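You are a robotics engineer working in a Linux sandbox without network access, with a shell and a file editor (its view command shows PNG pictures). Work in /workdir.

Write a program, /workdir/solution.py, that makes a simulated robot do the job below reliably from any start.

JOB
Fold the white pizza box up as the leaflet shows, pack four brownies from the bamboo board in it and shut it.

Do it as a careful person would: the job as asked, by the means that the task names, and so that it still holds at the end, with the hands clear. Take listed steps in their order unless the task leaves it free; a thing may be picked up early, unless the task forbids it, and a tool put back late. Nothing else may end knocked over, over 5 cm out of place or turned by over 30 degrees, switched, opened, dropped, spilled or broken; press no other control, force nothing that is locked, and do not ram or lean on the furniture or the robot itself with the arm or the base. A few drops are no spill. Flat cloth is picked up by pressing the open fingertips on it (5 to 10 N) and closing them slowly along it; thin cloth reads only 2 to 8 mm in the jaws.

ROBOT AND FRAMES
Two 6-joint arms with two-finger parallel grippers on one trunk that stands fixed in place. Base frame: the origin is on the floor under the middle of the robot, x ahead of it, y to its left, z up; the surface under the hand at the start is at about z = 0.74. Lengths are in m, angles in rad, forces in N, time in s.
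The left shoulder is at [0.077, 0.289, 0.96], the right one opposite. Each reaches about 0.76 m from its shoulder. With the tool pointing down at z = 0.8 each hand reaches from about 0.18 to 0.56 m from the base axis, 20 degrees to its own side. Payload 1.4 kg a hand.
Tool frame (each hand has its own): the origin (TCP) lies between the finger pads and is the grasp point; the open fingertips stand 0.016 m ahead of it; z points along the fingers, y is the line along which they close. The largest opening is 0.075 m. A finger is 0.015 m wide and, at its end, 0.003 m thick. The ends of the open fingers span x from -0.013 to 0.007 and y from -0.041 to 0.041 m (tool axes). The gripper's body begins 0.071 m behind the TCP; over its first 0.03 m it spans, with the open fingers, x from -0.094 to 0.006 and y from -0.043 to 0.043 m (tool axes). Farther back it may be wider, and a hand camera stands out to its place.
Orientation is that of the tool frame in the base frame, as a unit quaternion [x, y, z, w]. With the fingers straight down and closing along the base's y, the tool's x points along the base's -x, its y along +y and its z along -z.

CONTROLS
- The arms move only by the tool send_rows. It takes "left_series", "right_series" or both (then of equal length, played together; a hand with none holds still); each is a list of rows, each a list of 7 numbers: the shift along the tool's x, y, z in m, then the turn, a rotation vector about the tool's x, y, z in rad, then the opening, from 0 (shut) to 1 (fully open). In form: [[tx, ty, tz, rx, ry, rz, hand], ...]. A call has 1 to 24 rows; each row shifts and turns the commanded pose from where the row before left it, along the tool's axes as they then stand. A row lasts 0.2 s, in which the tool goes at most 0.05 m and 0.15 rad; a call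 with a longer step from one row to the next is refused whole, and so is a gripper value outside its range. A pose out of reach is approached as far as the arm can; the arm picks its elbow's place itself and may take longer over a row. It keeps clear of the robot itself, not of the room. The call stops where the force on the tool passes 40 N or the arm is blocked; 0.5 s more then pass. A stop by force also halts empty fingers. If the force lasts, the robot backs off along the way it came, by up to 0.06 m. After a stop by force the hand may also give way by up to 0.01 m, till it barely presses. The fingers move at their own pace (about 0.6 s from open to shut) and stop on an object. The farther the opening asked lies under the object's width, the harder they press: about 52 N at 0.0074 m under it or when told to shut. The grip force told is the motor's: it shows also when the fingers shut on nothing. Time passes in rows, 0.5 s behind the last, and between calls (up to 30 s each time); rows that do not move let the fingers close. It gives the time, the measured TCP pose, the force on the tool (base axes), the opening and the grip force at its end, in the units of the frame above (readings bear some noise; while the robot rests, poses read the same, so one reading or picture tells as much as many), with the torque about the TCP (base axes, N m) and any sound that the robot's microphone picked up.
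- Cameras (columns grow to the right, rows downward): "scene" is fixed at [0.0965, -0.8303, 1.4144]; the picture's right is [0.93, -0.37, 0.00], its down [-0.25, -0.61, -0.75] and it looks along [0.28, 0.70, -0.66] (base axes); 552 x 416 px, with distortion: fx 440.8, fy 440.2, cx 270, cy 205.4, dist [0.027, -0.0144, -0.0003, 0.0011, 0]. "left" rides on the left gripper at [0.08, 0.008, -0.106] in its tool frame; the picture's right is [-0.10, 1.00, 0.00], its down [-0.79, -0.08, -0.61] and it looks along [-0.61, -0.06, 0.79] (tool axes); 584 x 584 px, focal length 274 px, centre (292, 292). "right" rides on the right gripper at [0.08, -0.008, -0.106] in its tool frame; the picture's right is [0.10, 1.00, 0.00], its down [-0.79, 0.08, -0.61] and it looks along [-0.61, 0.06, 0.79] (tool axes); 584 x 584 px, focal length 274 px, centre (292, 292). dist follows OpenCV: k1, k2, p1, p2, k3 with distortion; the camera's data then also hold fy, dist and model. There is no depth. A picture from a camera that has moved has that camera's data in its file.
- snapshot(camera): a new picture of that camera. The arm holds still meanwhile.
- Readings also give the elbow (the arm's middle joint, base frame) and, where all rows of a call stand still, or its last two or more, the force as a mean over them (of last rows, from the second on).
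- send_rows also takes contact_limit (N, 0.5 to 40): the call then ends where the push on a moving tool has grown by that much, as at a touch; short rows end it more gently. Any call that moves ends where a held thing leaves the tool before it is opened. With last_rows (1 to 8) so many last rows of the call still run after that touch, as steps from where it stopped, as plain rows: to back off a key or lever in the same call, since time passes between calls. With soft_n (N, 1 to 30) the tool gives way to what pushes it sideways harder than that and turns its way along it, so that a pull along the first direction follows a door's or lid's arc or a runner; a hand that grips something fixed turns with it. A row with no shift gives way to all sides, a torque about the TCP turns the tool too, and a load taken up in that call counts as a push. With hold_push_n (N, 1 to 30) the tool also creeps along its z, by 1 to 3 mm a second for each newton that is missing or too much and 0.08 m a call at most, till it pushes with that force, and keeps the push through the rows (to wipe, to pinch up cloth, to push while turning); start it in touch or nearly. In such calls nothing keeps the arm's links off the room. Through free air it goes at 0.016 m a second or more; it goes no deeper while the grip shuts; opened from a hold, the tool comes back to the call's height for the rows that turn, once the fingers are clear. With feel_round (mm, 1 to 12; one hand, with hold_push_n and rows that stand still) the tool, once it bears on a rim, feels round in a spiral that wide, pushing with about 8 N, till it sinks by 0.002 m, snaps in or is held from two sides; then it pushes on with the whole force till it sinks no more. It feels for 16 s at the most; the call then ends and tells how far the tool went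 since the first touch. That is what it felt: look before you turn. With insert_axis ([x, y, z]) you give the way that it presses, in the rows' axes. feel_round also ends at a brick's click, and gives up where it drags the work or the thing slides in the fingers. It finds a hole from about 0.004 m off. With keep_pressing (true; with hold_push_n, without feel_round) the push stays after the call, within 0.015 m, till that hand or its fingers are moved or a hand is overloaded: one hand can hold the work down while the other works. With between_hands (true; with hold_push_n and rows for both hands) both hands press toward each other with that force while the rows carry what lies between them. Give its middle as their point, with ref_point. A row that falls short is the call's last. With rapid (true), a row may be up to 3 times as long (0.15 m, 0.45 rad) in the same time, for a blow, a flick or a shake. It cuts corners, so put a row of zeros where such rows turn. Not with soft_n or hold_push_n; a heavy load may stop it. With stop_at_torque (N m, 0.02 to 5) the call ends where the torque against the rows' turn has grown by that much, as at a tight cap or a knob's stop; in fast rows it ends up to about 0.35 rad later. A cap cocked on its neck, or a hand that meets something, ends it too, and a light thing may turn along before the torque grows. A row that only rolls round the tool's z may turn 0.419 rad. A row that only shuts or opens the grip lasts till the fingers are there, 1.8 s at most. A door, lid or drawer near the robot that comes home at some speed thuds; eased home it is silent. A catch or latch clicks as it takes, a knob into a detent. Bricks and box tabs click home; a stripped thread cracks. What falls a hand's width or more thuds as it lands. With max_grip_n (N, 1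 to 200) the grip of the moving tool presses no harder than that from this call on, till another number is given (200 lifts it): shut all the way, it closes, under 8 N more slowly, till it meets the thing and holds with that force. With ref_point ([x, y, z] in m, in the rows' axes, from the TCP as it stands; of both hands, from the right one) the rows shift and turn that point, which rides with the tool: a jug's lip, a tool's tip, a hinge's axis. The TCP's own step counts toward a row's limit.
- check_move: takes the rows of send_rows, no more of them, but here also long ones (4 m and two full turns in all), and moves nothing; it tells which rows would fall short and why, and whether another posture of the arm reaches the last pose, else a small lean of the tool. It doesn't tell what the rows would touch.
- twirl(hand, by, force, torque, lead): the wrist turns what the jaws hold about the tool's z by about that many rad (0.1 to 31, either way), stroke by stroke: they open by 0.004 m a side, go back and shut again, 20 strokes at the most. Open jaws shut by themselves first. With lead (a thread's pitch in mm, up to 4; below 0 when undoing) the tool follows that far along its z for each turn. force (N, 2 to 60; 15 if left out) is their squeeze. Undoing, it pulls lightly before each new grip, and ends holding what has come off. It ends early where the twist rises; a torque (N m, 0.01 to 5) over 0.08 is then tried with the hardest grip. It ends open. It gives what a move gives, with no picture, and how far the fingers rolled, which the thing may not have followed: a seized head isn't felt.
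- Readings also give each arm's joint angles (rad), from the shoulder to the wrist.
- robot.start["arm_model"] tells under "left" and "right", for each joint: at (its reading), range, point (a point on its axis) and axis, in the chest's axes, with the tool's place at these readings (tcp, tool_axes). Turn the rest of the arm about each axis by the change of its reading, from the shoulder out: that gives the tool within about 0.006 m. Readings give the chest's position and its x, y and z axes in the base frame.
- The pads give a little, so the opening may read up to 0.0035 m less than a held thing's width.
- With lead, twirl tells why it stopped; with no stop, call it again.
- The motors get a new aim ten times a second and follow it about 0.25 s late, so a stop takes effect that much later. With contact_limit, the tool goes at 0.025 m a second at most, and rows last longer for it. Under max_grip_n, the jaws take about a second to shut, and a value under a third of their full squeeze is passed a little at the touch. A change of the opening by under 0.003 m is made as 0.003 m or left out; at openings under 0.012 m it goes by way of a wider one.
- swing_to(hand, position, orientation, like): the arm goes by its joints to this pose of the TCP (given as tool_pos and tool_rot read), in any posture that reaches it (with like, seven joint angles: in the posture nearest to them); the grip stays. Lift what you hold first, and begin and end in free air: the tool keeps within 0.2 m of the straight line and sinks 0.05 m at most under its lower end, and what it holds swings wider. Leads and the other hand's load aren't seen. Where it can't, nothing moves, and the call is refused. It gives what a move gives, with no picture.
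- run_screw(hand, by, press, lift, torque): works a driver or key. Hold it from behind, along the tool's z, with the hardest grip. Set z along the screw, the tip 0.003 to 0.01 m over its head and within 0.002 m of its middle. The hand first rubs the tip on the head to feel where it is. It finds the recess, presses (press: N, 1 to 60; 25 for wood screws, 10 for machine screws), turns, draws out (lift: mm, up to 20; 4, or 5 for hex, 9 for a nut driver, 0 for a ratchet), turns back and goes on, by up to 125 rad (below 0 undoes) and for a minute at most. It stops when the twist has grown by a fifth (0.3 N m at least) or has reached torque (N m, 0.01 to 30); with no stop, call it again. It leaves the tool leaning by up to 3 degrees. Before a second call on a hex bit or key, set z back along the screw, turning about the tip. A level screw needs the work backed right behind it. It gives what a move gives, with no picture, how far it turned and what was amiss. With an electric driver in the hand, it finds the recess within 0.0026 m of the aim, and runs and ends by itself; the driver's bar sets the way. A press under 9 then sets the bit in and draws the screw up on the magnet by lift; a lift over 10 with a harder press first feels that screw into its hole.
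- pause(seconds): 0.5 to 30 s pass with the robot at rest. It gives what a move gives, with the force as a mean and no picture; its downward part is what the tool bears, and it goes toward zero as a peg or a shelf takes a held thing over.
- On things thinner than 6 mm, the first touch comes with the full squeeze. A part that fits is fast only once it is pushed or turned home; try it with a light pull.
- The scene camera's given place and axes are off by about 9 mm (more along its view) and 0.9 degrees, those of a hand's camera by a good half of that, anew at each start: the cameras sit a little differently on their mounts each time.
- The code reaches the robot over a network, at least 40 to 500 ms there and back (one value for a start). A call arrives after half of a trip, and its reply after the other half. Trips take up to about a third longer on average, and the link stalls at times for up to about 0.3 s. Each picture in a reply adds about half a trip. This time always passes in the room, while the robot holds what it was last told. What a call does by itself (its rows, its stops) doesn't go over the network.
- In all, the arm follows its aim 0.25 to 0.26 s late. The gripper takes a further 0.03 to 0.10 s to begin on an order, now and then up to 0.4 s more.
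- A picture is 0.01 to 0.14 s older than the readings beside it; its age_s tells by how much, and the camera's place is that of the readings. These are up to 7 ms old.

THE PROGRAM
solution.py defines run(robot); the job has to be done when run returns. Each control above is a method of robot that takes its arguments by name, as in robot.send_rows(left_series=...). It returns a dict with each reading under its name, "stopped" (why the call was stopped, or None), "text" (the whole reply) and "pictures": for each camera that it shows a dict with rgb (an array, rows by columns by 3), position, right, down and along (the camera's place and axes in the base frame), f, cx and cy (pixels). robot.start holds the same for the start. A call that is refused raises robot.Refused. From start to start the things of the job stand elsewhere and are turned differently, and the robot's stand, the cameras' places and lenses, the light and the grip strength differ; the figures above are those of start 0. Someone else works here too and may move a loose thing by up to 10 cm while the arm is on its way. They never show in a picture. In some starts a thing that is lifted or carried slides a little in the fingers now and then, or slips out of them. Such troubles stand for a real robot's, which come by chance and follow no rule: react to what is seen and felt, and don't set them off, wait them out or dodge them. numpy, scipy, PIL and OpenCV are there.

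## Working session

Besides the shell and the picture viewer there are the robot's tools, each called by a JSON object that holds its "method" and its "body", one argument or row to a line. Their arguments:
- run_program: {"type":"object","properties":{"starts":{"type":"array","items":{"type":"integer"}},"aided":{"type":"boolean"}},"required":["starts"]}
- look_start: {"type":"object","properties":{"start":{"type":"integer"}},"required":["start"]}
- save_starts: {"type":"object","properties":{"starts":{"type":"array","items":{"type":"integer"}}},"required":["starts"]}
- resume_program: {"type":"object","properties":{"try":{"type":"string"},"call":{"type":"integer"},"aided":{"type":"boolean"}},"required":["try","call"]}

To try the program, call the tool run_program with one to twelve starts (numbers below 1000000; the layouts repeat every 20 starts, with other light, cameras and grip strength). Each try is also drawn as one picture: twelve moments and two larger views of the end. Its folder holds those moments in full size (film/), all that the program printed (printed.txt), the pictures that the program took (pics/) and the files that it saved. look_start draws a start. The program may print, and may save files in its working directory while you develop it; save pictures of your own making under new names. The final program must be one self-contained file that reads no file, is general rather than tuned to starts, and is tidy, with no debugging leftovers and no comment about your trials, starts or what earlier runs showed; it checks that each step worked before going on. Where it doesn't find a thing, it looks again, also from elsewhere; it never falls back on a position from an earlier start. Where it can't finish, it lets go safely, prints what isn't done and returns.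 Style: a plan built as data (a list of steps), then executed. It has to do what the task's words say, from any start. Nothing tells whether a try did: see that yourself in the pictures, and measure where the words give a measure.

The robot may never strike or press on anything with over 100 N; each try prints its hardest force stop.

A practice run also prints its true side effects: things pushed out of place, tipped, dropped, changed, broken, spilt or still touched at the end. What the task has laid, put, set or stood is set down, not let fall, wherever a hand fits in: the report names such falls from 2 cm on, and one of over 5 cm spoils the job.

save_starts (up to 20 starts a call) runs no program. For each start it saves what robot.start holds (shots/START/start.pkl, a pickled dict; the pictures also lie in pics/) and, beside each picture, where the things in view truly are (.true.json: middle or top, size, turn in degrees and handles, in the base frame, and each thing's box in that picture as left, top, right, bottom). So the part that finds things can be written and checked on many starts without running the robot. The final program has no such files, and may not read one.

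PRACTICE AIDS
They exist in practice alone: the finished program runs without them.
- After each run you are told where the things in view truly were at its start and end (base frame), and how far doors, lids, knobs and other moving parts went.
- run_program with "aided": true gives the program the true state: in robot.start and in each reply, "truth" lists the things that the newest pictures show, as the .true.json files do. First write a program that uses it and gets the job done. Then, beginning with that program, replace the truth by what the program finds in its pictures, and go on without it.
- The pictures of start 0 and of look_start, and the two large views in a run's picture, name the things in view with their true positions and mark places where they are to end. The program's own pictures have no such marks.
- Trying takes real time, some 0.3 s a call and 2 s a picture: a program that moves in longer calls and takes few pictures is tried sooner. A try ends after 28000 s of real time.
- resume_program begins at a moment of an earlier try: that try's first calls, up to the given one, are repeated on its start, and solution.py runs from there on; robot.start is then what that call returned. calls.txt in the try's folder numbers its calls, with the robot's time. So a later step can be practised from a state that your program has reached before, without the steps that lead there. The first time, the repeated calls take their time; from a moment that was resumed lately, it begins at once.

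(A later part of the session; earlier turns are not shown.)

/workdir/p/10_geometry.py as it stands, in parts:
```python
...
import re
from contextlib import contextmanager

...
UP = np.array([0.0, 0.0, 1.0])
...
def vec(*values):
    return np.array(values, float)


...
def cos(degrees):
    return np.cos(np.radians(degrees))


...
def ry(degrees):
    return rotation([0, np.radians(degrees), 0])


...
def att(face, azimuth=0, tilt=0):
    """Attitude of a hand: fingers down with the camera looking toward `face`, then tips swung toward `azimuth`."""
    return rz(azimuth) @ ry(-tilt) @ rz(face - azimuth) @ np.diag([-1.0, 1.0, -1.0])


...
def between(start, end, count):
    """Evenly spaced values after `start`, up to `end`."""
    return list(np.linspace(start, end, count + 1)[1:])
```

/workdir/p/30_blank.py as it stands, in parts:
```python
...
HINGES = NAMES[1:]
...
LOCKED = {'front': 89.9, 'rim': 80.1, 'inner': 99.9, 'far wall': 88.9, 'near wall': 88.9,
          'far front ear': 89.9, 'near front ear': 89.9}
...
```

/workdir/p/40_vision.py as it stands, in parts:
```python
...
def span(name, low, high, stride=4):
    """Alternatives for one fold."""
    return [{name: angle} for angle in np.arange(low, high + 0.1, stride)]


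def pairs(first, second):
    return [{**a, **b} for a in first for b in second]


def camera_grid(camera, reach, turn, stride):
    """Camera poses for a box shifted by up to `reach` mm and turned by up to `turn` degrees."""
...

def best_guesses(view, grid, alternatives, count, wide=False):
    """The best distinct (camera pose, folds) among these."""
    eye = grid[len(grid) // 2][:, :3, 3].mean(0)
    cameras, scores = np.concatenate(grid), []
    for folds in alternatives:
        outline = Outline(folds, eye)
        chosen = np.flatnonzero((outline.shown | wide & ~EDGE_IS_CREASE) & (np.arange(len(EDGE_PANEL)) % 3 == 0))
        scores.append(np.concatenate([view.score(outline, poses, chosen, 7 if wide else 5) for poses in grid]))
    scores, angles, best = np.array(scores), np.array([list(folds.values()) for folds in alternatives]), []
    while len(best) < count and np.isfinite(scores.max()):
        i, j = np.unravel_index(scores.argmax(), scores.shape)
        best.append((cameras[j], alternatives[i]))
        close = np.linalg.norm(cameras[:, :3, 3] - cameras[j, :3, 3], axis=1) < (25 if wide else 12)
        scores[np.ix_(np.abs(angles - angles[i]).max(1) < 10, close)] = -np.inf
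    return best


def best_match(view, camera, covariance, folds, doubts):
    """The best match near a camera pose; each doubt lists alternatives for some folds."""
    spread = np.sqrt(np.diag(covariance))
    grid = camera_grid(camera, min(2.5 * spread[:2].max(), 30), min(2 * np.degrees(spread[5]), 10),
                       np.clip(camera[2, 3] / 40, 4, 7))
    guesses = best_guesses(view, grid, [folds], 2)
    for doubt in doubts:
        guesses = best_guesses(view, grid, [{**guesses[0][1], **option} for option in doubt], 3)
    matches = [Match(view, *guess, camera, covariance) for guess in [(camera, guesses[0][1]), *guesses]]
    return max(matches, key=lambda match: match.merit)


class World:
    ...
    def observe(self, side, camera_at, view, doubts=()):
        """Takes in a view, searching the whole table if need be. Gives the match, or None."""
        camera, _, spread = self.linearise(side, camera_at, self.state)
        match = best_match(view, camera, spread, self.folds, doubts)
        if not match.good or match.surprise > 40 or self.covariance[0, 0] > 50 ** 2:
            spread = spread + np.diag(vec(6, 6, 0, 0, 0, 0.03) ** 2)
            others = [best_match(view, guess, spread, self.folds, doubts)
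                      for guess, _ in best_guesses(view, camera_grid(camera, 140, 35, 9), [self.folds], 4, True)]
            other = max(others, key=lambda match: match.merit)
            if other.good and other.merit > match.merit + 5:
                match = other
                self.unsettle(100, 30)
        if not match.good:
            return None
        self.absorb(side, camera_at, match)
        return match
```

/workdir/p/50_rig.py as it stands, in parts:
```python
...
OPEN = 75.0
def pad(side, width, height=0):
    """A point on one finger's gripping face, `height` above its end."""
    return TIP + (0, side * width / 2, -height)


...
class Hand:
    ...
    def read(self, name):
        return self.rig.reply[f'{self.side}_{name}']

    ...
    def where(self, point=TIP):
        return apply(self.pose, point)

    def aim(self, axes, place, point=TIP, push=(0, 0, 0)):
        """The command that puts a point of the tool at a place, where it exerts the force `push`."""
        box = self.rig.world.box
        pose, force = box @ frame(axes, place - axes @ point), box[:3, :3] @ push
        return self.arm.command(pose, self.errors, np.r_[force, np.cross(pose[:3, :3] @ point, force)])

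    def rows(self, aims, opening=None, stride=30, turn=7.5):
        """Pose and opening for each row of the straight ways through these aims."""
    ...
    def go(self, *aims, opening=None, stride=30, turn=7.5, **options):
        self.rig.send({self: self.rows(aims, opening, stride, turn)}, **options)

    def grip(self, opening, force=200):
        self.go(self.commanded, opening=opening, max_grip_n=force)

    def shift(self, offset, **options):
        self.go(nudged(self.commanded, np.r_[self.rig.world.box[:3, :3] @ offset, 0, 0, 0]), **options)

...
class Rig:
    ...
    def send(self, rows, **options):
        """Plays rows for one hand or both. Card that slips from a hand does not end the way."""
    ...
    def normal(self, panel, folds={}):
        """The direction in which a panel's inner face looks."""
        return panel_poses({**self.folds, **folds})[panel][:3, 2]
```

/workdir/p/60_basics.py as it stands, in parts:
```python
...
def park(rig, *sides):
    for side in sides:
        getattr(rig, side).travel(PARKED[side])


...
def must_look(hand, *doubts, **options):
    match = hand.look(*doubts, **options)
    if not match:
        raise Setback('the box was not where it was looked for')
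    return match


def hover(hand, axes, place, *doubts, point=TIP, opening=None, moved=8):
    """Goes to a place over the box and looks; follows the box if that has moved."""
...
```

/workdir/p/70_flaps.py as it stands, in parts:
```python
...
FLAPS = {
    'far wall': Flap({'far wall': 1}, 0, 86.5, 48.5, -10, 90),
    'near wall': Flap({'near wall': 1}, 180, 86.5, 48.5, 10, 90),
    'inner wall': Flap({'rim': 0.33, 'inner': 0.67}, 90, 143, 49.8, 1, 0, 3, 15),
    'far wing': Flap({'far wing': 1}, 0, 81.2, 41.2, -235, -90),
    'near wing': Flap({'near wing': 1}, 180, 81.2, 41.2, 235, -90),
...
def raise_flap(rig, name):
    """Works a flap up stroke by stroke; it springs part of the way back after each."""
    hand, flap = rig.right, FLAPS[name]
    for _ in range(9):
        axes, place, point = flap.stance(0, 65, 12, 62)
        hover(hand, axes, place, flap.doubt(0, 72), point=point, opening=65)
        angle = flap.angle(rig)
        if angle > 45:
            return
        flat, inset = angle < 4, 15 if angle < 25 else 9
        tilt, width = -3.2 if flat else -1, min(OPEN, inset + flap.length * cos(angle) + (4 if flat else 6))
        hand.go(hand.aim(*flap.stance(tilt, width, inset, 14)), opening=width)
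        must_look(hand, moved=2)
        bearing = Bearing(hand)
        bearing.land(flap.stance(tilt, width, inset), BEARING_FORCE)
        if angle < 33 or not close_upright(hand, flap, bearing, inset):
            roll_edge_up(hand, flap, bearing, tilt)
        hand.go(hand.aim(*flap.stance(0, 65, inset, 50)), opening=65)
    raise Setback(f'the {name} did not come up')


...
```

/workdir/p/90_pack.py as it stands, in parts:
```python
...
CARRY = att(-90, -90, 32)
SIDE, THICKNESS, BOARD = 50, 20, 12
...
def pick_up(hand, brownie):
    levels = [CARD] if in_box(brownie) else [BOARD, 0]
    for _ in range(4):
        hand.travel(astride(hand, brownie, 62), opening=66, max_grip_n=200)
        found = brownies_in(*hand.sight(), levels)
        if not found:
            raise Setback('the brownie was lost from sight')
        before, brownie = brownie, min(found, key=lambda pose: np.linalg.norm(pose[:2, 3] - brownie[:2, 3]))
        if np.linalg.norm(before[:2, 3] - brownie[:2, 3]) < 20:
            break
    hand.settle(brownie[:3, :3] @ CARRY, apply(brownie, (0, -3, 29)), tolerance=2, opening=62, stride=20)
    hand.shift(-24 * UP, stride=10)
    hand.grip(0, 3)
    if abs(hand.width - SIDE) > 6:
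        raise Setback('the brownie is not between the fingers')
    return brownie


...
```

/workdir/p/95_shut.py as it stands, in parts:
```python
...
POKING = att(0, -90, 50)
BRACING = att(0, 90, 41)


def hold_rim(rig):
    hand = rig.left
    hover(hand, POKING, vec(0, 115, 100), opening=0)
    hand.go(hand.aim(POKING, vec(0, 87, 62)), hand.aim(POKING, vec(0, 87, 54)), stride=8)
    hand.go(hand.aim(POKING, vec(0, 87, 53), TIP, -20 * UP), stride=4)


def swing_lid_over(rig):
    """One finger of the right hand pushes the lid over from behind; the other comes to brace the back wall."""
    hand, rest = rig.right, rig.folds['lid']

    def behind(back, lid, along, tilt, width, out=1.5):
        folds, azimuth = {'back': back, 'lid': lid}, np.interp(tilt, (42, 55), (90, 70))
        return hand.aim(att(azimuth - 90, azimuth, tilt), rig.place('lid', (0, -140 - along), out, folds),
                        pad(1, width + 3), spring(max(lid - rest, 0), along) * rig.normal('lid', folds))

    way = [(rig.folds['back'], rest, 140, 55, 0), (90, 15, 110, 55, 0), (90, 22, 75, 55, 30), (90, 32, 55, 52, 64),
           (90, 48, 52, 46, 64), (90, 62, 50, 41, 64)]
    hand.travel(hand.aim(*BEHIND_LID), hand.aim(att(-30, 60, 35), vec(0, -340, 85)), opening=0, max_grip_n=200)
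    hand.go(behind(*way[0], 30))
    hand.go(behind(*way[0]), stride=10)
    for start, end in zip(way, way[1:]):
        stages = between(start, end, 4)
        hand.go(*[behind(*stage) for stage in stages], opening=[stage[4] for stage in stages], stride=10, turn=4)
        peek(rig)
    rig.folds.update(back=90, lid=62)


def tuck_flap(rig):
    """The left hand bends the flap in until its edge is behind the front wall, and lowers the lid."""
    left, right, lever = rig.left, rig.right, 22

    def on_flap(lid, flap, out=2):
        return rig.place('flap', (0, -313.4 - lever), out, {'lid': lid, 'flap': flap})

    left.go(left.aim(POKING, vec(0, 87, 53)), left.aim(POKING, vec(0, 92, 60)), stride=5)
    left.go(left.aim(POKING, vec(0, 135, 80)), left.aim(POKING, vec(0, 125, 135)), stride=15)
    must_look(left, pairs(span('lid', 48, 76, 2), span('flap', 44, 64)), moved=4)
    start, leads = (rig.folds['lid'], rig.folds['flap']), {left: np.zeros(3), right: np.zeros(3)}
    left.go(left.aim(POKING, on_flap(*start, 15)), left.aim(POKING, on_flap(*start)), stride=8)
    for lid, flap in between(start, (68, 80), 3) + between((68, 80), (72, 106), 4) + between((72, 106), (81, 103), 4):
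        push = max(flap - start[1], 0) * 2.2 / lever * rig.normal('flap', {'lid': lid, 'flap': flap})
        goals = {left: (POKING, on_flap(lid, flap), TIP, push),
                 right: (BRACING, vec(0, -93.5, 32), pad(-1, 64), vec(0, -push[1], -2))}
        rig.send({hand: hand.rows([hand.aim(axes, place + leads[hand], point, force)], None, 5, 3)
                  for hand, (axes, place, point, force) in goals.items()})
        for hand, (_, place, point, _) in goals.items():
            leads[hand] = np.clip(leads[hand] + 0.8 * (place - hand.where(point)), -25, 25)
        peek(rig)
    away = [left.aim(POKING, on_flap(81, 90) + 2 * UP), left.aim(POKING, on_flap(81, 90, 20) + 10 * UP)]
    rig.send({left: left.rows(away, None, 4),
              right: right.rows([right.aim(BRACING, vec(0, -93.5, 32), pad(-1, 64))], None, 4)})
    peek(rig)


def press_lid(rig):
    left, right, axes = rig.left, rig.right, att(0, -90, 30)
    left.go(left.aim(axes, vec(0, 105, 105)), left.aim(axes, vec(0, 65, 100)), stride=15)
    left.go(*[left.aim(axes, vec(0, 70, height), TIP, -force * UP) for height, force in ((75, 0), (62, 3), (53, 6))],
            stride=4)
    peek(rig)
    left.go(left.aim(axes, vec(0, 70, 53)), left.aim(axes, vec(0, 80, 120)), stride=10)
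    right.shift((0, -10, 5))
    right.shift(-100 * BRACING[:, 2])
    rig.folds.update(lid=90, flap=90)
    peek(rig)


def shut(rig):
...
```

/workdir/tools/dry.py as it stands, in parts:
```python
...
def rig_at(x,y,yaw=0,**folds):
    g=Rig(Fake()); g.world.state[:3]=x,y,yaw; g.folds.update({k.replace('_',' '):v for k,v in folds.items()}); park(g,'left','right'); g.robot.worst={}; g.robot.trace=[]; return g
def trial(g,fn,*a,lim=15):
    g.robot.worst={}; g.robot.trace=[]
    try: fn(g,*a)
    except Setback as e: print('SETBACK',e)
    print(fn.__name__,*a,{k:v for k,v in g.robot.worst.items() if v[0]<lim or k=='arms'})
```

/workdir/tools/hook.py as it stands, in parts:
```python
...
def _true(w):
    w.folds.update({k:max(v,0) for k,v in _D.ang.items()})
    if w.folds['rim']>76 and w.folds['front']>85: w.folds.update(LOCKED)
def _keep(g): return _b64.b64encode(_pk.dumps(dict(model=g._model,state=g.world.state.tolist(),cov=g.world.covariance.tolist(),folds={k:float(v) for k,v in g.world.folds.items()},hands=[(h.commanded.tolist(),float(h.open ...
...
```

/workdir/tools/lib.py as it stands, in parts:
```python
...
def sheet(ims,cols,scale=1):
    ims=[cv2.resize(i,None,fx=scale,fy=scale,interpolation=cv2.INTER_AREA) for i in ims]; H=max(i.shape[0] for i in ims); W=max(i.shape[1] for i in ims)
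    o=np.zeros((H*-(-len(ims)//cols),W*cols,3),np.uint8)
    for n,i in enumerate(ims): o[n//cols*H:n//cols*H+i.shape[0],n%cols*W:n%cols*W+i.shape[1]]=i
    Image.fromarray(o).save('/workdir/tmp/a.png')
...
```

```bash
cd /workdir; python3 - <<'E'
s=open('p/95_shut.py').read()
a=s.index('def tuck_flap')
s=s[:a]+'''def tuck_flap(rig):
    """One finger of the left hand lowers the lid while the other bends the flap in behind the front wall."""
    left, right, lever, width = rig.left, rig.right, 22, 36

    def astride_edge(lid, flap, height=0):
        folds = {'lid': lid, 'flap': flap}
        place = rig.place('flap', (0, -313.4 - lever), 0.5, folds)
        below = (place - rig.place('lid', (0, -313.4), 0.5, folds)) @ rig.normal('lid', folds)
        return att(0, -90, np.degrees(np.arcsin(below / width)) + lid - 90), place + height * UP, pad(1, width)

    left.go(left.aim(POKING, vec(0, 87, 53)), left.aim(POKING, vec(0, 92, 60)), stride=5)
    left.go(left.aim(POKING, vec(0, 135, 80)), left.aim(POKING, vec(0, 125, 135)), stride=15)
    must_look(left, pairs(span('lid', 48, 76, 2), span('flap', 24, 68)), moved=4)
    start, leads = (rig.folds['lid'], rig.folds['flap']), {left: np.zeros(3), right: np.zeros(3)}
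    left.go(left.aim(POKING, vec(0, 120, 165)), left.aim(*astride_edge(*start, 22)), opening=width - 3)
    left.go(left.aim(*astride_edge(*start)), stride=8)
    for lid, flap in between(start, (71, 75), 3) + between((71, 75), (73, 106), 3) + between((73, 106), (80, 106), 3):
        folds = {'lid': lid, 'flap': flap}
        push = max(flap - start[1], 0) * 2.6 / lever * rig.normal('flap', folds) + 2 * rig.normal('lid', folds)
        goals = {left: (*astride_edge(lid, flap), push), right: (*BRACING, vec(0, -push[1], -2))}
        rig.send({hand: hand.rows([hand.aim(axes, place + leads[hand], point, force)], None, 5, 3)
                  for hand, (axes, place, point, force) in goals.items()})
        for hand, (_, place, point, _) in goals.items():
            leads[hand] = np.clip(leads[hand] + 0.6 * (place - hand.where(point)), -12, 12)
        peek(rig)


def press_lid(rig):
    """The finger on the lid presses it home while the other lets the flap go."""
    left, right = rig.left, rig.right

    def on_lid(lid, tilt, width, height=0, force=2.5):
        place = rig.place('lid', (0, -279), 0.5 + height, {'lid': lid})
        return left.aim(att(0, -90, tilt), place, pad(-1, width + 3), -force * UP)

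    rig.send({left: left.rows([on_lid(82, 20, 37), on_lid(83, 8, 43), on_lid(84, -5, 50)], [37, 43, 50], 5, 4),
              right: right.rows([right.aim(*BRACING, vec(0, 3, -2))], None, 4)})
    peek(rig)
    for lid in (88, 91, 91):
        left.go(on_lid(lid, -8, 50), stride=4)
        peek(rig)
    left.go(on_lid(90, -8, 50, 5, 0), stride=4)
    left.go(on_lid(90, 0, 50, 70, 0))
    right.shift((0, -10, 5))
    right.shift(-100 * BRACING[0][:, 2])
    park(rig, 'right')
    rig.folds.update(lid=90, flap=90)
    peek(rig)


def shut(rig):
    hold_rim(rig)
    swing_lid_over(rig)
    tuck_flap(rig)
    press_lid(rig)
    hover(rig.left, CARRY, vec(0, 60, 130), opening=OPEN)
    park(rig, 'left')
'''
s=s.replace("BRACING = att(0, 90, 41)","BRACING = (att(0, 90, 41), vec(0, -93.5, 32), pad(-1, 64))")
s=s.replace("""        folds, azimuth = {'back': back, 'lid': lid}, np.interp(tilt, (42, 55), (90, 70))""","""        folds, azimuth = {'back': back, 'lid': max(lid, rest)}, np.interp(tilt, (42, 55), (90, 70))""")
s=s.replace("""turn=4)
        peek(rig)
    rig.folds.update(back=90""","""turn=4)
    rig.folds.update(back=90""")
open('p/95_shut.py','w').write(s)
s=open('p/90_pack.py').read()
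s=s.replace("""    hand.grip(0, 3)
    if abs(hand.width - SIDE) > 6:""","""    hand.grip(SIDE - 5, 3)
    if hand.width > SIDE + 5 or hand.read('grip_force') < 0.8:""")
open('p/90_pack.py','w').write(s)
E
sed -i "s/if w.folds\['rim'\]>76 and/if w.folds['rim']>72 and/" tools/hook.py
cat > tmp/t9.py <<'E'
exec(open('tools/dry.py').read())
peek=lambda *a:None
for place in ((380,-140),(388,-148),(372,-132)):
    g=rig_at(*place,0,far_wing=86,near_wing=86,flap=54,far_back_ear=90,near_back_ear=90,back=28); g.folds.update(LOCKED); trial(g,shut)
E
python3 tmp/t9.py; ./b "*FROM('shut')" 067_4:shut
```

```text
shut {'joint l': (-57, 'press_lid:76', '(45,71,18,92,90,45)'), 'arms': (54, 'press_lid:73', (21, 30))}
shut {'joint l': (-57, 'press_lid:76', '(45,71,17,91,90,45)'), 'arms': (54, 'press_lid:73', (21, 30))}
shut {'joint l': (-62, 'tuck_flap:54', '(37,116,-60,104,66,42)'), 'arms': (54, 'press_lid:73', (21, 30))}
resume 067_start4 717
```

```bash
cd /workdir; python3 - <<'E'
s=open('p/95_shut.py').read()
s=s.replace("return att(0, -90, np.degrees(np.arcsin(below / width)) + lid - 90), place + height * UP, pad(1, width)","return leaning(np.degrees(np.arcsin(below / width)) + lid - 90), place + height * UP, pad(1, width)")
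s=s.replace("left.aim(att(0, -90, tilt), place, pad(-1, width + 3)","left.aim(leaning(tilt), place, pad(-1, width + 3)")
s=s.replace('''def hold_rim(rig):''','''def leaning(tilt):
    """Attitude of the left hand over the lid; it leans outward for the sake of its wrist."""
    return att(0, -90, tilt) @ ry(-22)


def hold_rim(rig):''')
s=s.replace("on_lid(90, 0, 50, 70, 0)","on_lid(90, 10, 50, 60, 0)")
open('p/95_shut.py','w').write(s)
E
sed -i 's/trial(g,shut)/trial(g,shut,lim=25)/' tmp/t9.py; python3 tmp/t9.py; ./b "*FROM('shut')" 067_4:shut
```

```text
shut {'joint l': (19, 'park:17', '(26,10,101,69,90,16)'), 'arms': (56, 'press_lid:78', (21, 30)), 'joint r': (15, 'park:17', '(-10,4,103,73,90,-20)')}
shut {'joint l': (19, 'park:17', '(26,10,101,69,90,16)'), 'arms': (56, 'press_lid:78', (21, 30)), 'joint r': (15, 'park:17', '(-10,4,103,73,90,-20)')}
shut {'joint l': (19, 'park:17', '(26,10,101,69,90,16)'), 'arms': (56, 'press_lid:78', (21, 30)), 'joint r': (15, 'park:17', '(-10,4,103,73,90,-20)')}
resume 067_start4 717
```

{"method": "resume_program", "body": {
  "try": "067_start4",
  "call": 717,
  "aided": true
}}

```text
start 4: the program ran to its end; ended at 1276 s after 54 calls; force stops 0; side effects: none; picture: runs/068_start4/film.png
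truly, at the start (base frame, m): white pizza box middle [0.401, -0.18, 0.741], turned -170.0 degrees; brownie middle [0.341, 0.088, 0.762], turned -93.0 degrees; white pizza box inside top [0.401, -0.182, 0.743], turned -170.0 degrees; brownie middle [0.427, 0.086, 0.762], turned -88.0 degrees; brownie middle [0.343, 0.173, 0.762], turned -86.0 degrees; brownie middle [0.428, 0.172, 0.762], turned -95.0 degrees; bamboo board middle [0.385, 0.13, 0.746], turned -90.0 degrees; white pizza box right side middle [0.292, -0.2, 0.741], turned to 0.0 degrees (shut 90.0, open 0.0); white pizza box front wall middle [0.38, -0.066, 0.741], turned to -0.0 degrees (shut 90.0, open 0.0); white pizza box right front ear middle [0.271, -0.085, 0.741], turned to -0.0 degrees (shut 90.0, open 0.0); white pizza box wall top middle [0.376, -0.039, 0.741], turned to -0.0 degrees (shut 90.0, open 0.0); white pizza box back wall middle [0.422, -0.294, 0.741], turned to -0.0 degrees (shut 90.0, open 0.0); white pizza box inner wall middle [0.371, -0.013, 0.741], turned to 0.0 degrees (shut 90.0, open 0.0); white pizza box right back ear middle [0.313, -0.313, 0.741], turned to 0.0 degrees (shut 90.0, open 0.0); white pizza box left side middle [0.51, -0.161, 0.741], turned to 0.0 degrees (shut 90.0, open 0.0); white pizza box left front ear middle [0.489, -0.045, 0.741], turned to -0.0 degrees (shut 90.0, open 0.0)
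truly, at the end (base frame, m): bamboo board middle [0.385, 0.13, 0.746], turned -90.0 degrees; white pizza box right back ear middle [0.311, -0.23, 0.766], turned to 90.8 degrees (shut 90.0, open 0.0); white pizza box back wall middle [0.37, -0.236, 0.766], turned to 88.8 degrees (shut 90.0, open 0.0); white pizza box wall top middle [0.375, -0.056, 0.79], turned to 75.9 degrees (shut 90.0, open 0.0); white pizza box lid middle [0.372, -0.15, 0.789], turned to 91.6 degrees (shut 90.0, open 0.0); white pizza box front wall middle [0.375, -0.052, 0.766], turned to 89.6 degrees (shut 90.0, open 0.0); white pizza box right lid wing middle [0.29, -0.145, 0.77], turned to 87.7 degrees (shut 90.0, open 0.0); white pizza box inner wall middle [0.374, -0.059, 0.768], turned to 103.0 degrees (shut 90.0, open 0.0); white pizza box right side middle [0.286, -0.142, 0.766], turned to 89.2 degrees (shut 90.0, open 0.0); white pizza box lid flap middle [0.374, -0.063, 0.769], turned to 88.4 degrees (shut 90.0, open 0.0); white pizza box left lid wing middle [0.455, -0.149, 0.77], turned to 87.7 degrees (shut 90.0, open 0.0); white pizza box left side middle [0.459, -0.146, 0.766], turned to 89.2 degrees (shut 90.0, open 0.0); pizza box leaflet middle [0.696, -0.199, 0.873], turned -92.0 degrees
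truly, parts that move: white pizza box right side turns from 90 (shut) to 0 (open) degrees: 0 at the start, 0 to 89.2 on the way, 89.2 at the end; white pizza box front wall turns from 90 (shut) to 0 (open) degrees: -0 at the start, -0 to 90.6 on the way, 89.6 at the end; white pizza box right front ear turns from 90 (shut) to 0 (open) degrees: -0 at the start, -0 to -0 on the way, -0 at the end; white pizza box wall top turns from 90 (shut) to 0 (open) degrees: -0 at the start, -0 to 75.9 on the way, 75.9 at the end; white pizza box back wall turns from 90 (shut) to 0 (open) degrees: -0 at the start, -0 to 90.5 on the way, 88.8 at the end; white pizza box inner wall turns from 90 (shut) to 0 (open) degrees: 0 at the start, 0 to 103 on the way, 103 at the end; white pizza box right back ear turns from 90 (shut) to 0 (open) degrees: 0 at the start, 0 to 90.9 on the way, 90.8 at the end; white pizza box left side turns from 90 (shut) to 0 (open) degrees: 0 at the start, 0 to 89.2 on the way, 89.2 at the end
```

```bash
cd /workdir; ./lg 068 "tuck_flap" "^ *$"
```

```text
14 tuck_flap L(-1,89,58) e(-1,-3,-2) F(1,-1,-1) w0 g44
15 tuck_flap L(0,123,133) e(0,-2,-2) F(3,0,-1) w0 g44 | F=88
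16 look L 82/105 s0 d(-2,-1,0) rim~80/76
17 tuck_flap L(-3,78,154) e(-3,-1,-1) F(-3,3,0) w33 g0 | N=88 lid=59
18 tuck_flap L(-2,77,133) e(-2,-2,0) F(1,-1,1) w33 g0
19 tuck_flap L(-1,84,114) e(-1,1,-3) r(1,0,0) F(2,-3,2) w33 g0 | lid=66 Fw=87 Nw=87
19 tuck_flap R(1,-97,30) e(1,-4,-2) r(-1,0,0) F(1,0,1) w64 g0
21 tuck_flap L(-2,88,100) e(-3,3,-5) r(1,0,0) F(3,-2,0) w33 g0 | lid=70 flap=57
21 tuck_flap R(-1,-94,31) e(0,-2,-3) r(-1,0,0) F(1,0,-2) w64 g0
23 tuck_flap L(-4,88,85) e(-6,3,-6) r(2,1,0) F(2,-1,1) w33 g0 | lid=74 flap=64
23 tuck_flap R(0,-92,32) e(0,-1,-2) F(0,-1,-1) w64 g0
25 tuck_flap L(-4,84,83) e(-9,3,-6) r(1,2,0) F(1,1,1) w33 g1 | bk=89 flap=77
25 tuck_flap R(0,-92,32) e(0,0,-2) F(-1,-1,-1) w64 g1
27 tuck_flap L(-3,76,85) e(-10,0,-4) r(1,2,0) F(2,2,0) w33 g2 | bk=86 lid=77 flap=91 box=(371,-146)0
27 tuck_flap R(1,-94,33) e(1,-1,-1) F(0,-4,0) w64 g1
29 tuck_flap L(-4,74,89) e(-13,4,-6) r(2,3,-1) F(-3,6,1) w33 g2 | Fb=89 Nb=89 bk=85 lid=74 flap=107 box=(372,-146)-1
29 tuck_flap R(1,-94,32) e(2,-1,-1) F(1,-5,-1) w64 g2
31 tuck_flap L(-1,68,87) e(-12,0,-5) r(1,2,-1) F(2,3,2) w33 g2 | bk=86 lid=76 flap=115
31 tuck_flap R(2,-94,32) e(3,-2,-1) r(0,-1,0) F(1,-5,1) w64 g2
 flap=116
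33 tuck_flap L(0,69,79) e(-12,-3,-4) r(0,2,-1) F(0,2,2) w33 g2 | lid=78 flap=117
33 tuck_flap R(2,-95,32) e(4,-3,-1) r(-1,-1,0) F(1,-6,1) w64 g2
35 tuck_flap L(2,68,73) e(-9,-7,-1) r(-1,2,-1) F(1,2,0) w33 g1 | flap=121 box=(373,-145)-1
35 tuck_flap R(2,-93,32) e(5,-2,-2) r(-1,-1,0) F(1,-6,2) w64 g1
37 press_lid L(-2,38,75) e(-2,-3,-2) F(-1,3,2) w50 g0 | bk=87 lid=83 flap=92 box=(372,-144)-1
37 press_lid R(0,-91,32) e(0,2,0) F(0,-1,0) w64 g0
39 press_lid L(-2,40,62) e(-2,-4,-1) F(0,4,1) w50 g0 | N=89 Fb=90 Nb=90 bk=88 lid=87 flap=91
41 press_lid L(-1,41,53) e(-1,-5,-1) r(-1,0,0) F(1,-1,2) w50 g0 | lid=91 Nw=88 flap=89
 bk=89
43 press_lid L(-1,41,51) e(-1,-6,-2) r(-1,0,0) F(1,-2,2) w50 g0 | Fb=91 Nb=91 lid=92 flap=88
45 press_lid L(-1,42,58) e(-1,-4,-1) r(-1,0,0) F(2,-4,-1) w50 g0
46 press_lid L(-2,44,112) e(-2,-1,-2) F(1,0,0) w50 g0 | Fw=88
47 press_lid R(-1,-99,37) e(-1,-5,5) r(1,0,0) F(1,1,0) w64 g0
48 press_lid R(-1,-165,110) e(-1,-72,78) r(1,1,-1) F(0,0,-1) w64 g0
 F=89
52 look L 108/134 s1 d(1,3,-1) rim~80/76 in~100/103
== end @53 t1276
```

```bash
cd /workdir; ls runs/068_start4/pics | tail -6; ls runs/068_start4/film; python3 - <<'E'
exec(open('tools/lib.py').read())
f=sorted(glob.glob('runs/068_start4/pics/*.png'))
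ims=[np.array(Image.open(k).convert('RGB')) for k in (f[-2],f[-1],[k for k in f if 'left' in k][-2])]
sheet(ims,3,0.8)
E
```

```text
831_scene.json
831_scene.png
833_left.json
833_left.png
835_scene.json
835_scene.png
00_1135s.png
01_1245s.png
02_1247s.png
03_1249s.png
04_1250s.png
05_1253s.png
06_1254s.png
07_1259s.png
08_1260s.png
09_1262s.png
10_1269s.png
11_1276s.png
```

View /workdir/tmp/a.png

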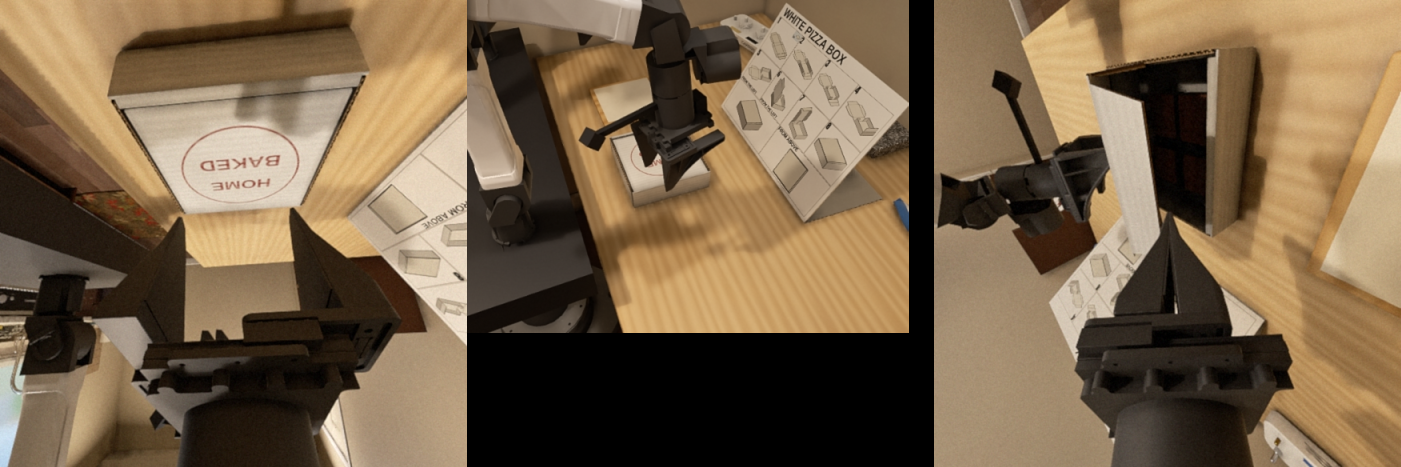

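```bash
cd /workdir; for r in 062_start17 062_start4 063_start17 063_start4 064_start4; do echo "# $r $(grep -c ' look ' runs/$r/log.txt) looks"; awk '/^==/{s=$2" "$3" "$4} / look /&&/~|FAIL/{sub(/\|.*/,""); sub(/d\(.*sd\([^)]*\)/,""); print s": "$0}' runs/$r/log.txt | sed 's/  */ /g; s/ @[0-9]* t*[0-9]*//' ; done
```

```text
# 062_start17 10 looks
# 062_start4 11 looks
# 063_start17 61 looks
curl_inner_wall: 255 look R 155/158 s1 F~65/60 
curl_inner_wall: 276 look R 170/171 s1 rim~9/6 in~16/20 
curl_inner_wall: 287 look R 169/170 s1 rim~14/6 in~21/28 
curl_inner_wall: 306 look L 146/153 s1 Nb~87/90 
curl_inner_wall: 313 look L 150/158 s1 Nb~87/90 
curl_inner_wall: 316 look R 147/152 s0 rim~16/20 in~36/31 
curl_inner_wall: 327 look R 134/138 s0 rim~26/23 in~49/53 
curl_inner_wall: 339 look R 110/118 s0 rim~29/22 in~58/66 
raise_front: 347 look L 222/234 s1 Fb~91/98 
raise_front: 359 look L 173/190 s1 Ff~86/89 in~59/52 
lock_front: 368 look L 88/138 s1 Nb~94/90 
lock_front: 409 look L FAILED F~92/87 N~91/87 rim~90/54 in~90/98 
# 063_start4 59 looks
curl_inner_wall: 280 look R 192/196 s2 rim~10/3 in~21/29 
curl_inner_wall: 291 look R 153/157 s2 rim~14/4 in~38/49 
curl_inner_wall: 294 look L 150/180 s7 Fb~84/89 Nb~87/90 
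curl_inner_wall: 301 look L 118/172 s2 F~53/50 Nb~93/90 
curl_inner_wall: 304 look R 160/167 s1 rim~13/4 in~39/48 
curl_inner_wall: 316 look R 158/166 s0 rim~22/3 in~49/68 
curl_inner_wall: 328 look R 154/165 s0 rim~25/3 in~57/80 
raise_front: 348 look L 166/181 s0 Ff~88/91 rim~-3/1 in~72/64 
lock_front: 371 look L 153/172 s1 Fb~84/87 Nb~90/93 
lock_front: 385 look R 46/54 s2 fr~87/91 rim~60/52 in~120/123 
lock_front: 398 look L FAILED F~92/86 N~92/86 rim~90/45 in~90/105 
# 064_start4 38 looks
lock_front: 18 look L 156/171 s0 Nb~91/94 
lock_front: 33 look R 49/60 s2 rim~60/30 in~120/132 
lock_front: 50 look L 142/165 s1 fr~101/90 
crease_wing far wing: 77 look R 136/136 s0 Fw~14/10 
crease_wing near wing: 198 look R 77/88 s0 Nw~80/84 
```

```bash
cd /workdir; ./lg 064 "== crease_wing far" "land|travel|ease_off|settle" | head -64 | cut -c1-120
```

```text
== crease_wing far wing @51 t748
53 look R 136/136 s0 d(1,-2,0)
54 raise_fla R(67,-235,19) e(1,0,2) F(0,0,0) w60 g0
55 look R 111/111 s1 d(0,0,0)
60 grip:roll_edge R(69,-235,4) e(3,0,1) r(1,-1,0) F(0,0,25) w54 g6 | box=(375,-167)0
61 roll_edge R(55,-234,-11) e(-17,0,-13) r(-1,3,0) F(0,-1,15) w0 g0 | box=(376,-168)0
62 roll_edge R(76,-234,10) e(0,0,0) F(0,-1,-1) w12 g0 | box=(375,-167)0
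63 raise_fla R(64,-235,54) e(-2,0,1) r(1,0,0) F(-4,2,0) w65 g0
65 look R 135/135 s0 d(0,1,1)
66 raise_fla R(66,-235,18) e(0,0,1) F(-3,1,1) w60 g0
67 look R 111/111 s1 d(1,0,0)
72 grip:roll_edge R(66,-234,4) e(0,1,1) r(1,0,0) F(0,1,27) w52 g7 | box=(377,-168)0
73 roll_edge R(61,-235,-4) e(-9,-1,-7) r(-1,2,0) F(-1,1,22) w22 g0 | Fw=10 box=(378,-168)0
74 roll_edge R(72,-236,11) e(0,-1,1) F(-1,0,-1) w34 g0 | box=(377,-168)0
75 raise_fla R(65,-235,54) e(-1,0,2) F(-2,1,0) w66 g0
77 look R 136/136 s0 d(3,0,0) Fw~14/10
78 raise_fla R(67,-236,19) e(1,-1,2) F(-3,0,1) w61 g0
79 look R 108/108 s1 d(0,-1,0)
84 grip:roll_edge R(61,-235,4) e(-5,0,1) r(0,1,0) F(1,-1,26) w53 g7
85 roll_edge R(67,-234,3) e(1,1,0) r(0,-1,-1) F(1,1,21) w44 g4 | Fw=64
86 roll_edge R(68,-234,13) e(-1,0,1) F(1,-1,-2) w56 g0 | Fw=29 box=(376,-168)-1
87 raise_fla R(65,-235,54) e(-2,0,1) F(-4,1,0) w65 g0
89 look R 127/127 s0 d(-1,1,0)
90 raise_fla R(72,-236,19) e(0,-1,2) F(0,1,1) w51 g0
91 look R 109/109 s1 d(0,-1,0)
96 grip:roll_edge R(68,-235,3) e(-4,0,1) r(0,1,0) F(1,0,25) w40 g12
97 roll_edge R(78,-235,3) e(4,0,1) r(-1,-1,0) F(4,2,17) w31 g11 | Fw=73 box=(375,-168)-1
98 roll_edge R(79,-236,13) e(0,-1,1) F(0,0,-2) w43 g0 | Fw=35 box=(374,-167)-1
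99 raise_fla R(70,-235,55) e(-2,0,2) F(-4,1,0) w65 g0
101 look R 123/123 s0 d(-2,1,-1)
102 raise_fla R(72,-235,20) e(0,0,3) F(0,1,1) w49 g0
103 look R 108/110 s1 d(1,-1,0)
108 close_upr R(72,-237,3) e(0,-2,0) F(0,-2,20) w35 g4 | Fw=49
109 close_upr R(71,-236,3) e(-1,-1,0) F(0,1,21) w24 g4 | Fw=67
110 close_upr R(75,-237,3) e(2,-2,1) r(0,0,-1) F(2,-1,21) w14 g3 | Fw=81
111 close_upr R(76,-236,4) e(-1,-1,1) r(0,1,0) F(2,1,0) w2 g58 | Fw=96 box=(372,-167)-1
112 close_upr R(74,-236,8) e(-2,-1,1) F(3,-1,0) w2 g26 | Fw=105 Nw=2 box=(371,-166)-2t2
113 close_upr R(75,-236,9) e(-3,-1,1) F(-3,1,0) w2 g25 | Fw=87 box=(371,-168)-1t2
114 close_upr R(73,-236,10) e(-1,-1,2) F(-2,0,0) w55 g0 | Fw=53 Nw=1 box=(370,-168)-2
115 raise_fla R(71,-236,52) e(-2,-1,0) F(-1,-1,0) w65 g0
117 look R 89/89 s0 d(-5,1,0)
119 look R 117/117 s1 d(0,-2,0)
124 fold_over R(39,-235,3) e(2,0,1) r(0,-1,-1) F(0,1,24) w51 g0 | Fw=98
125 fold_over R(41,-234,5) e(4,1,2) r(0,-1,0) F(2,3,24) w34 g0 | Fw=124
126 fold_over R(43,-234,3) e(6,1,0) r(1,-2,0) F(-1,-1,23) w18 g0 | Fw=166
127 fold_over R(39,-235,3) e(2,0,0) r(0,-1,0) F(-2,-1,15) w75 g0 | Fw=85 box=(369,-168)-2
131 look R 109/111 s1 d(-1,0,0)
== crease_wing near wing @131 t874
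133 look R 122/126 s0 d(-1,0,0)
134 raise_fla R(-67,-236,20) e(-1,-1,3) F(0,0,1) w60 g0
135 look R 100/109 s0 d(0,0,0)
140 grip:roll_edge R(-66,-234,2) e(0,1,-1) F(1,1,25) w50 g8 | Nw=2 box=(369,-169)-2
141 roll_edge R(-81,-235,4) e(-10,-1,1) r(0,2,0) F(-4,0,19) w38 g6 | Nw=45 box=(370,-168)-2
142 roll_edge R(-83,-236,13) e(1,-1,0) r(0,0,-1) F(2,0,0) w50 g0 | Nw=21 box=(372,-168)-1
143 raise_fla R(-66,-236,53) e(0,-1,0) r(-1,0,0) F(2,0,-1) w65 g0
145 look R 118/123 s0 d(3,1,1)
146 raise_fla R(-67,-236,18) e(-1,-1,1) F(1,0,1) w59 g0
147 look R 103/111 s1 d(0,1,0)
152 grip:roll_edge R(-66,-234,2) e(1,1,-1) r(0,0,-1) F(1,2,24) w49 g8 | box=(372,-169)-1
153 roll_edge R(-80,-236,3) e(-9,-2,0) r(-1,2,0) F(-3,-1,22) w34 g17 | Nw=63 box=(373,-167)0
154 roll_edge R(-84,-236,13) e(0,0,0) F(0,-1,-1) w46 g0 | Nw=32 box=(375,-168)0
155 raise_fla R(-66,-237,53) e(0,-2,0) F(-1,1,0) w65 g0
157 look R 112/120 s0 d(4,-1,1)
158 raise_fla R(-73,-237,17) e(0,-2,1) F(-2,1,1) w50 g0
```

```bash
cd /workdir; python3 - <<'E'
def sub(f,a,b):
    s=open(f).read(); assert a in s,(f,a); open(f,'w').write(s.replace(a,b))
# vision: keep a belief that the picture says nothing about
sub('p/40_vision.py','''def best_guesses(view, grid, alternatives, count, wide=False):
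    """The best distinct (camera pose, folds) among these."""''','''def best_guesses(view, grid, alternatives, believed, count, wide=False):
    """The best distinct (camera pose, folds) among these; where the view tells nothing, the believed folds win."""''')
sub('p/40_vision.py','''    scores, angles, best = np.array(scores), np.array([list(folds.values()) for folds in alternatives]), []
''','''    angles, best = np.array([[folds[name] for name in HINGES] for folds in alternatives]), []
    scores = np.array(scores) - 0.01 * np.abs(angles - [believed[name] for name in HINGES]).sum(1, keepdims=True)
''')
sub('p/40_vision.py',"guesses = best_guesses(view, grid, [folds], 2)","guesses = best_guesses(view, grid, [folds], folds, 2)")
sub('p/40_vision.py',"for option in doubt], 3)","for option in doubt], folds, 3)")
sub('p/40_vision.py','''            others = [best_match(view, guess, spread, self.folds, doubts)
                      for guess, _ in best_guesses(view, camera_grid(camera, 140, 35, 9), [self.folds], 4, True)]
            other = max(others, key=lambda match: match.merit)
''','''            guesses = best_guesses(view, camera_grid(camera, 140, 35, 9), [self.folds], self.folds, 4, True)
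            other = max((best_match(view, guess, spread, self.folds, doubts) for guess, _ in guesses),
                        key=lambda match: match.merit)
''')
sub('p/10_geometry.py',"from contextlib import contextmanager","from contextlib import contextmanager, suppress")
# flaps
sub('p/60_basics.py','''    hand, flap = rig.right, FLAPS[name]
    for _ in range(9):''','''    hand, flap = rig.right, FLAPS[name]
    for stroke in range(11):''')
sub('p/60_basics.py','''        tilt, width = -3.2 if flat else -1, min(OPEN, inset + flap.length * cos(angle) + (4 if flat else 6))
''','''        tilt = -3.2 - stroke % 4 if flat else -1
        width = min(OPEN, inset + flap.length * cos(angle) + (4 if flat else 6))
''') if "tilt, width = -3.2" in open('p/60_basics.py').read() else None
E
grep -n "def raise_flap" p/*; grep -n "^# ---" p/*
```

```text
p/70_flaps.py:61:def raise_flap(rig, name):
p/10_geometry.py:22:# ---------------------------------------------------------------- geometry
p/20_arm.py:1:# ---------------------------------------------------------------- arms
p/30_blank.py:1:# ---------------------------------------------------------------- the blank
p/40_vision.py:1:# ---------------------------------------------------------------- seeing
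p/50_rig.py:1:# ---------------------------------------------------------------- moving
p/60_basics.py:1:# ---------------------------------------------------------------- getting ready, holding and shifting the blank
p/70_flaps.py:1:# ---------------------------------------------------------------- raising flaps that lie flat on the table
p/75_ears.py:1:# ---------------------------------------------------------------- side walls and ears
p/80_front.py:1:# ---------------------------------------------------------------- the front wall
p/85_lid.py:1:# ---------------------------------------------------------------- the lid
p/90_pack.py:1:# ---------------------------------------------------------------- brownies
p/95_shut.py:1:# ---------------------------------------------------------------- shutting the boxTraceback (most recent call last):
  File "<stdin>", line 22, in <module>
  File "<stdin>", line 2, in sub
AssertionError: ('p/60_basics.py', '    hand, flap = rig.right, FLAPS[name]\n    for _ in range(9):')
```

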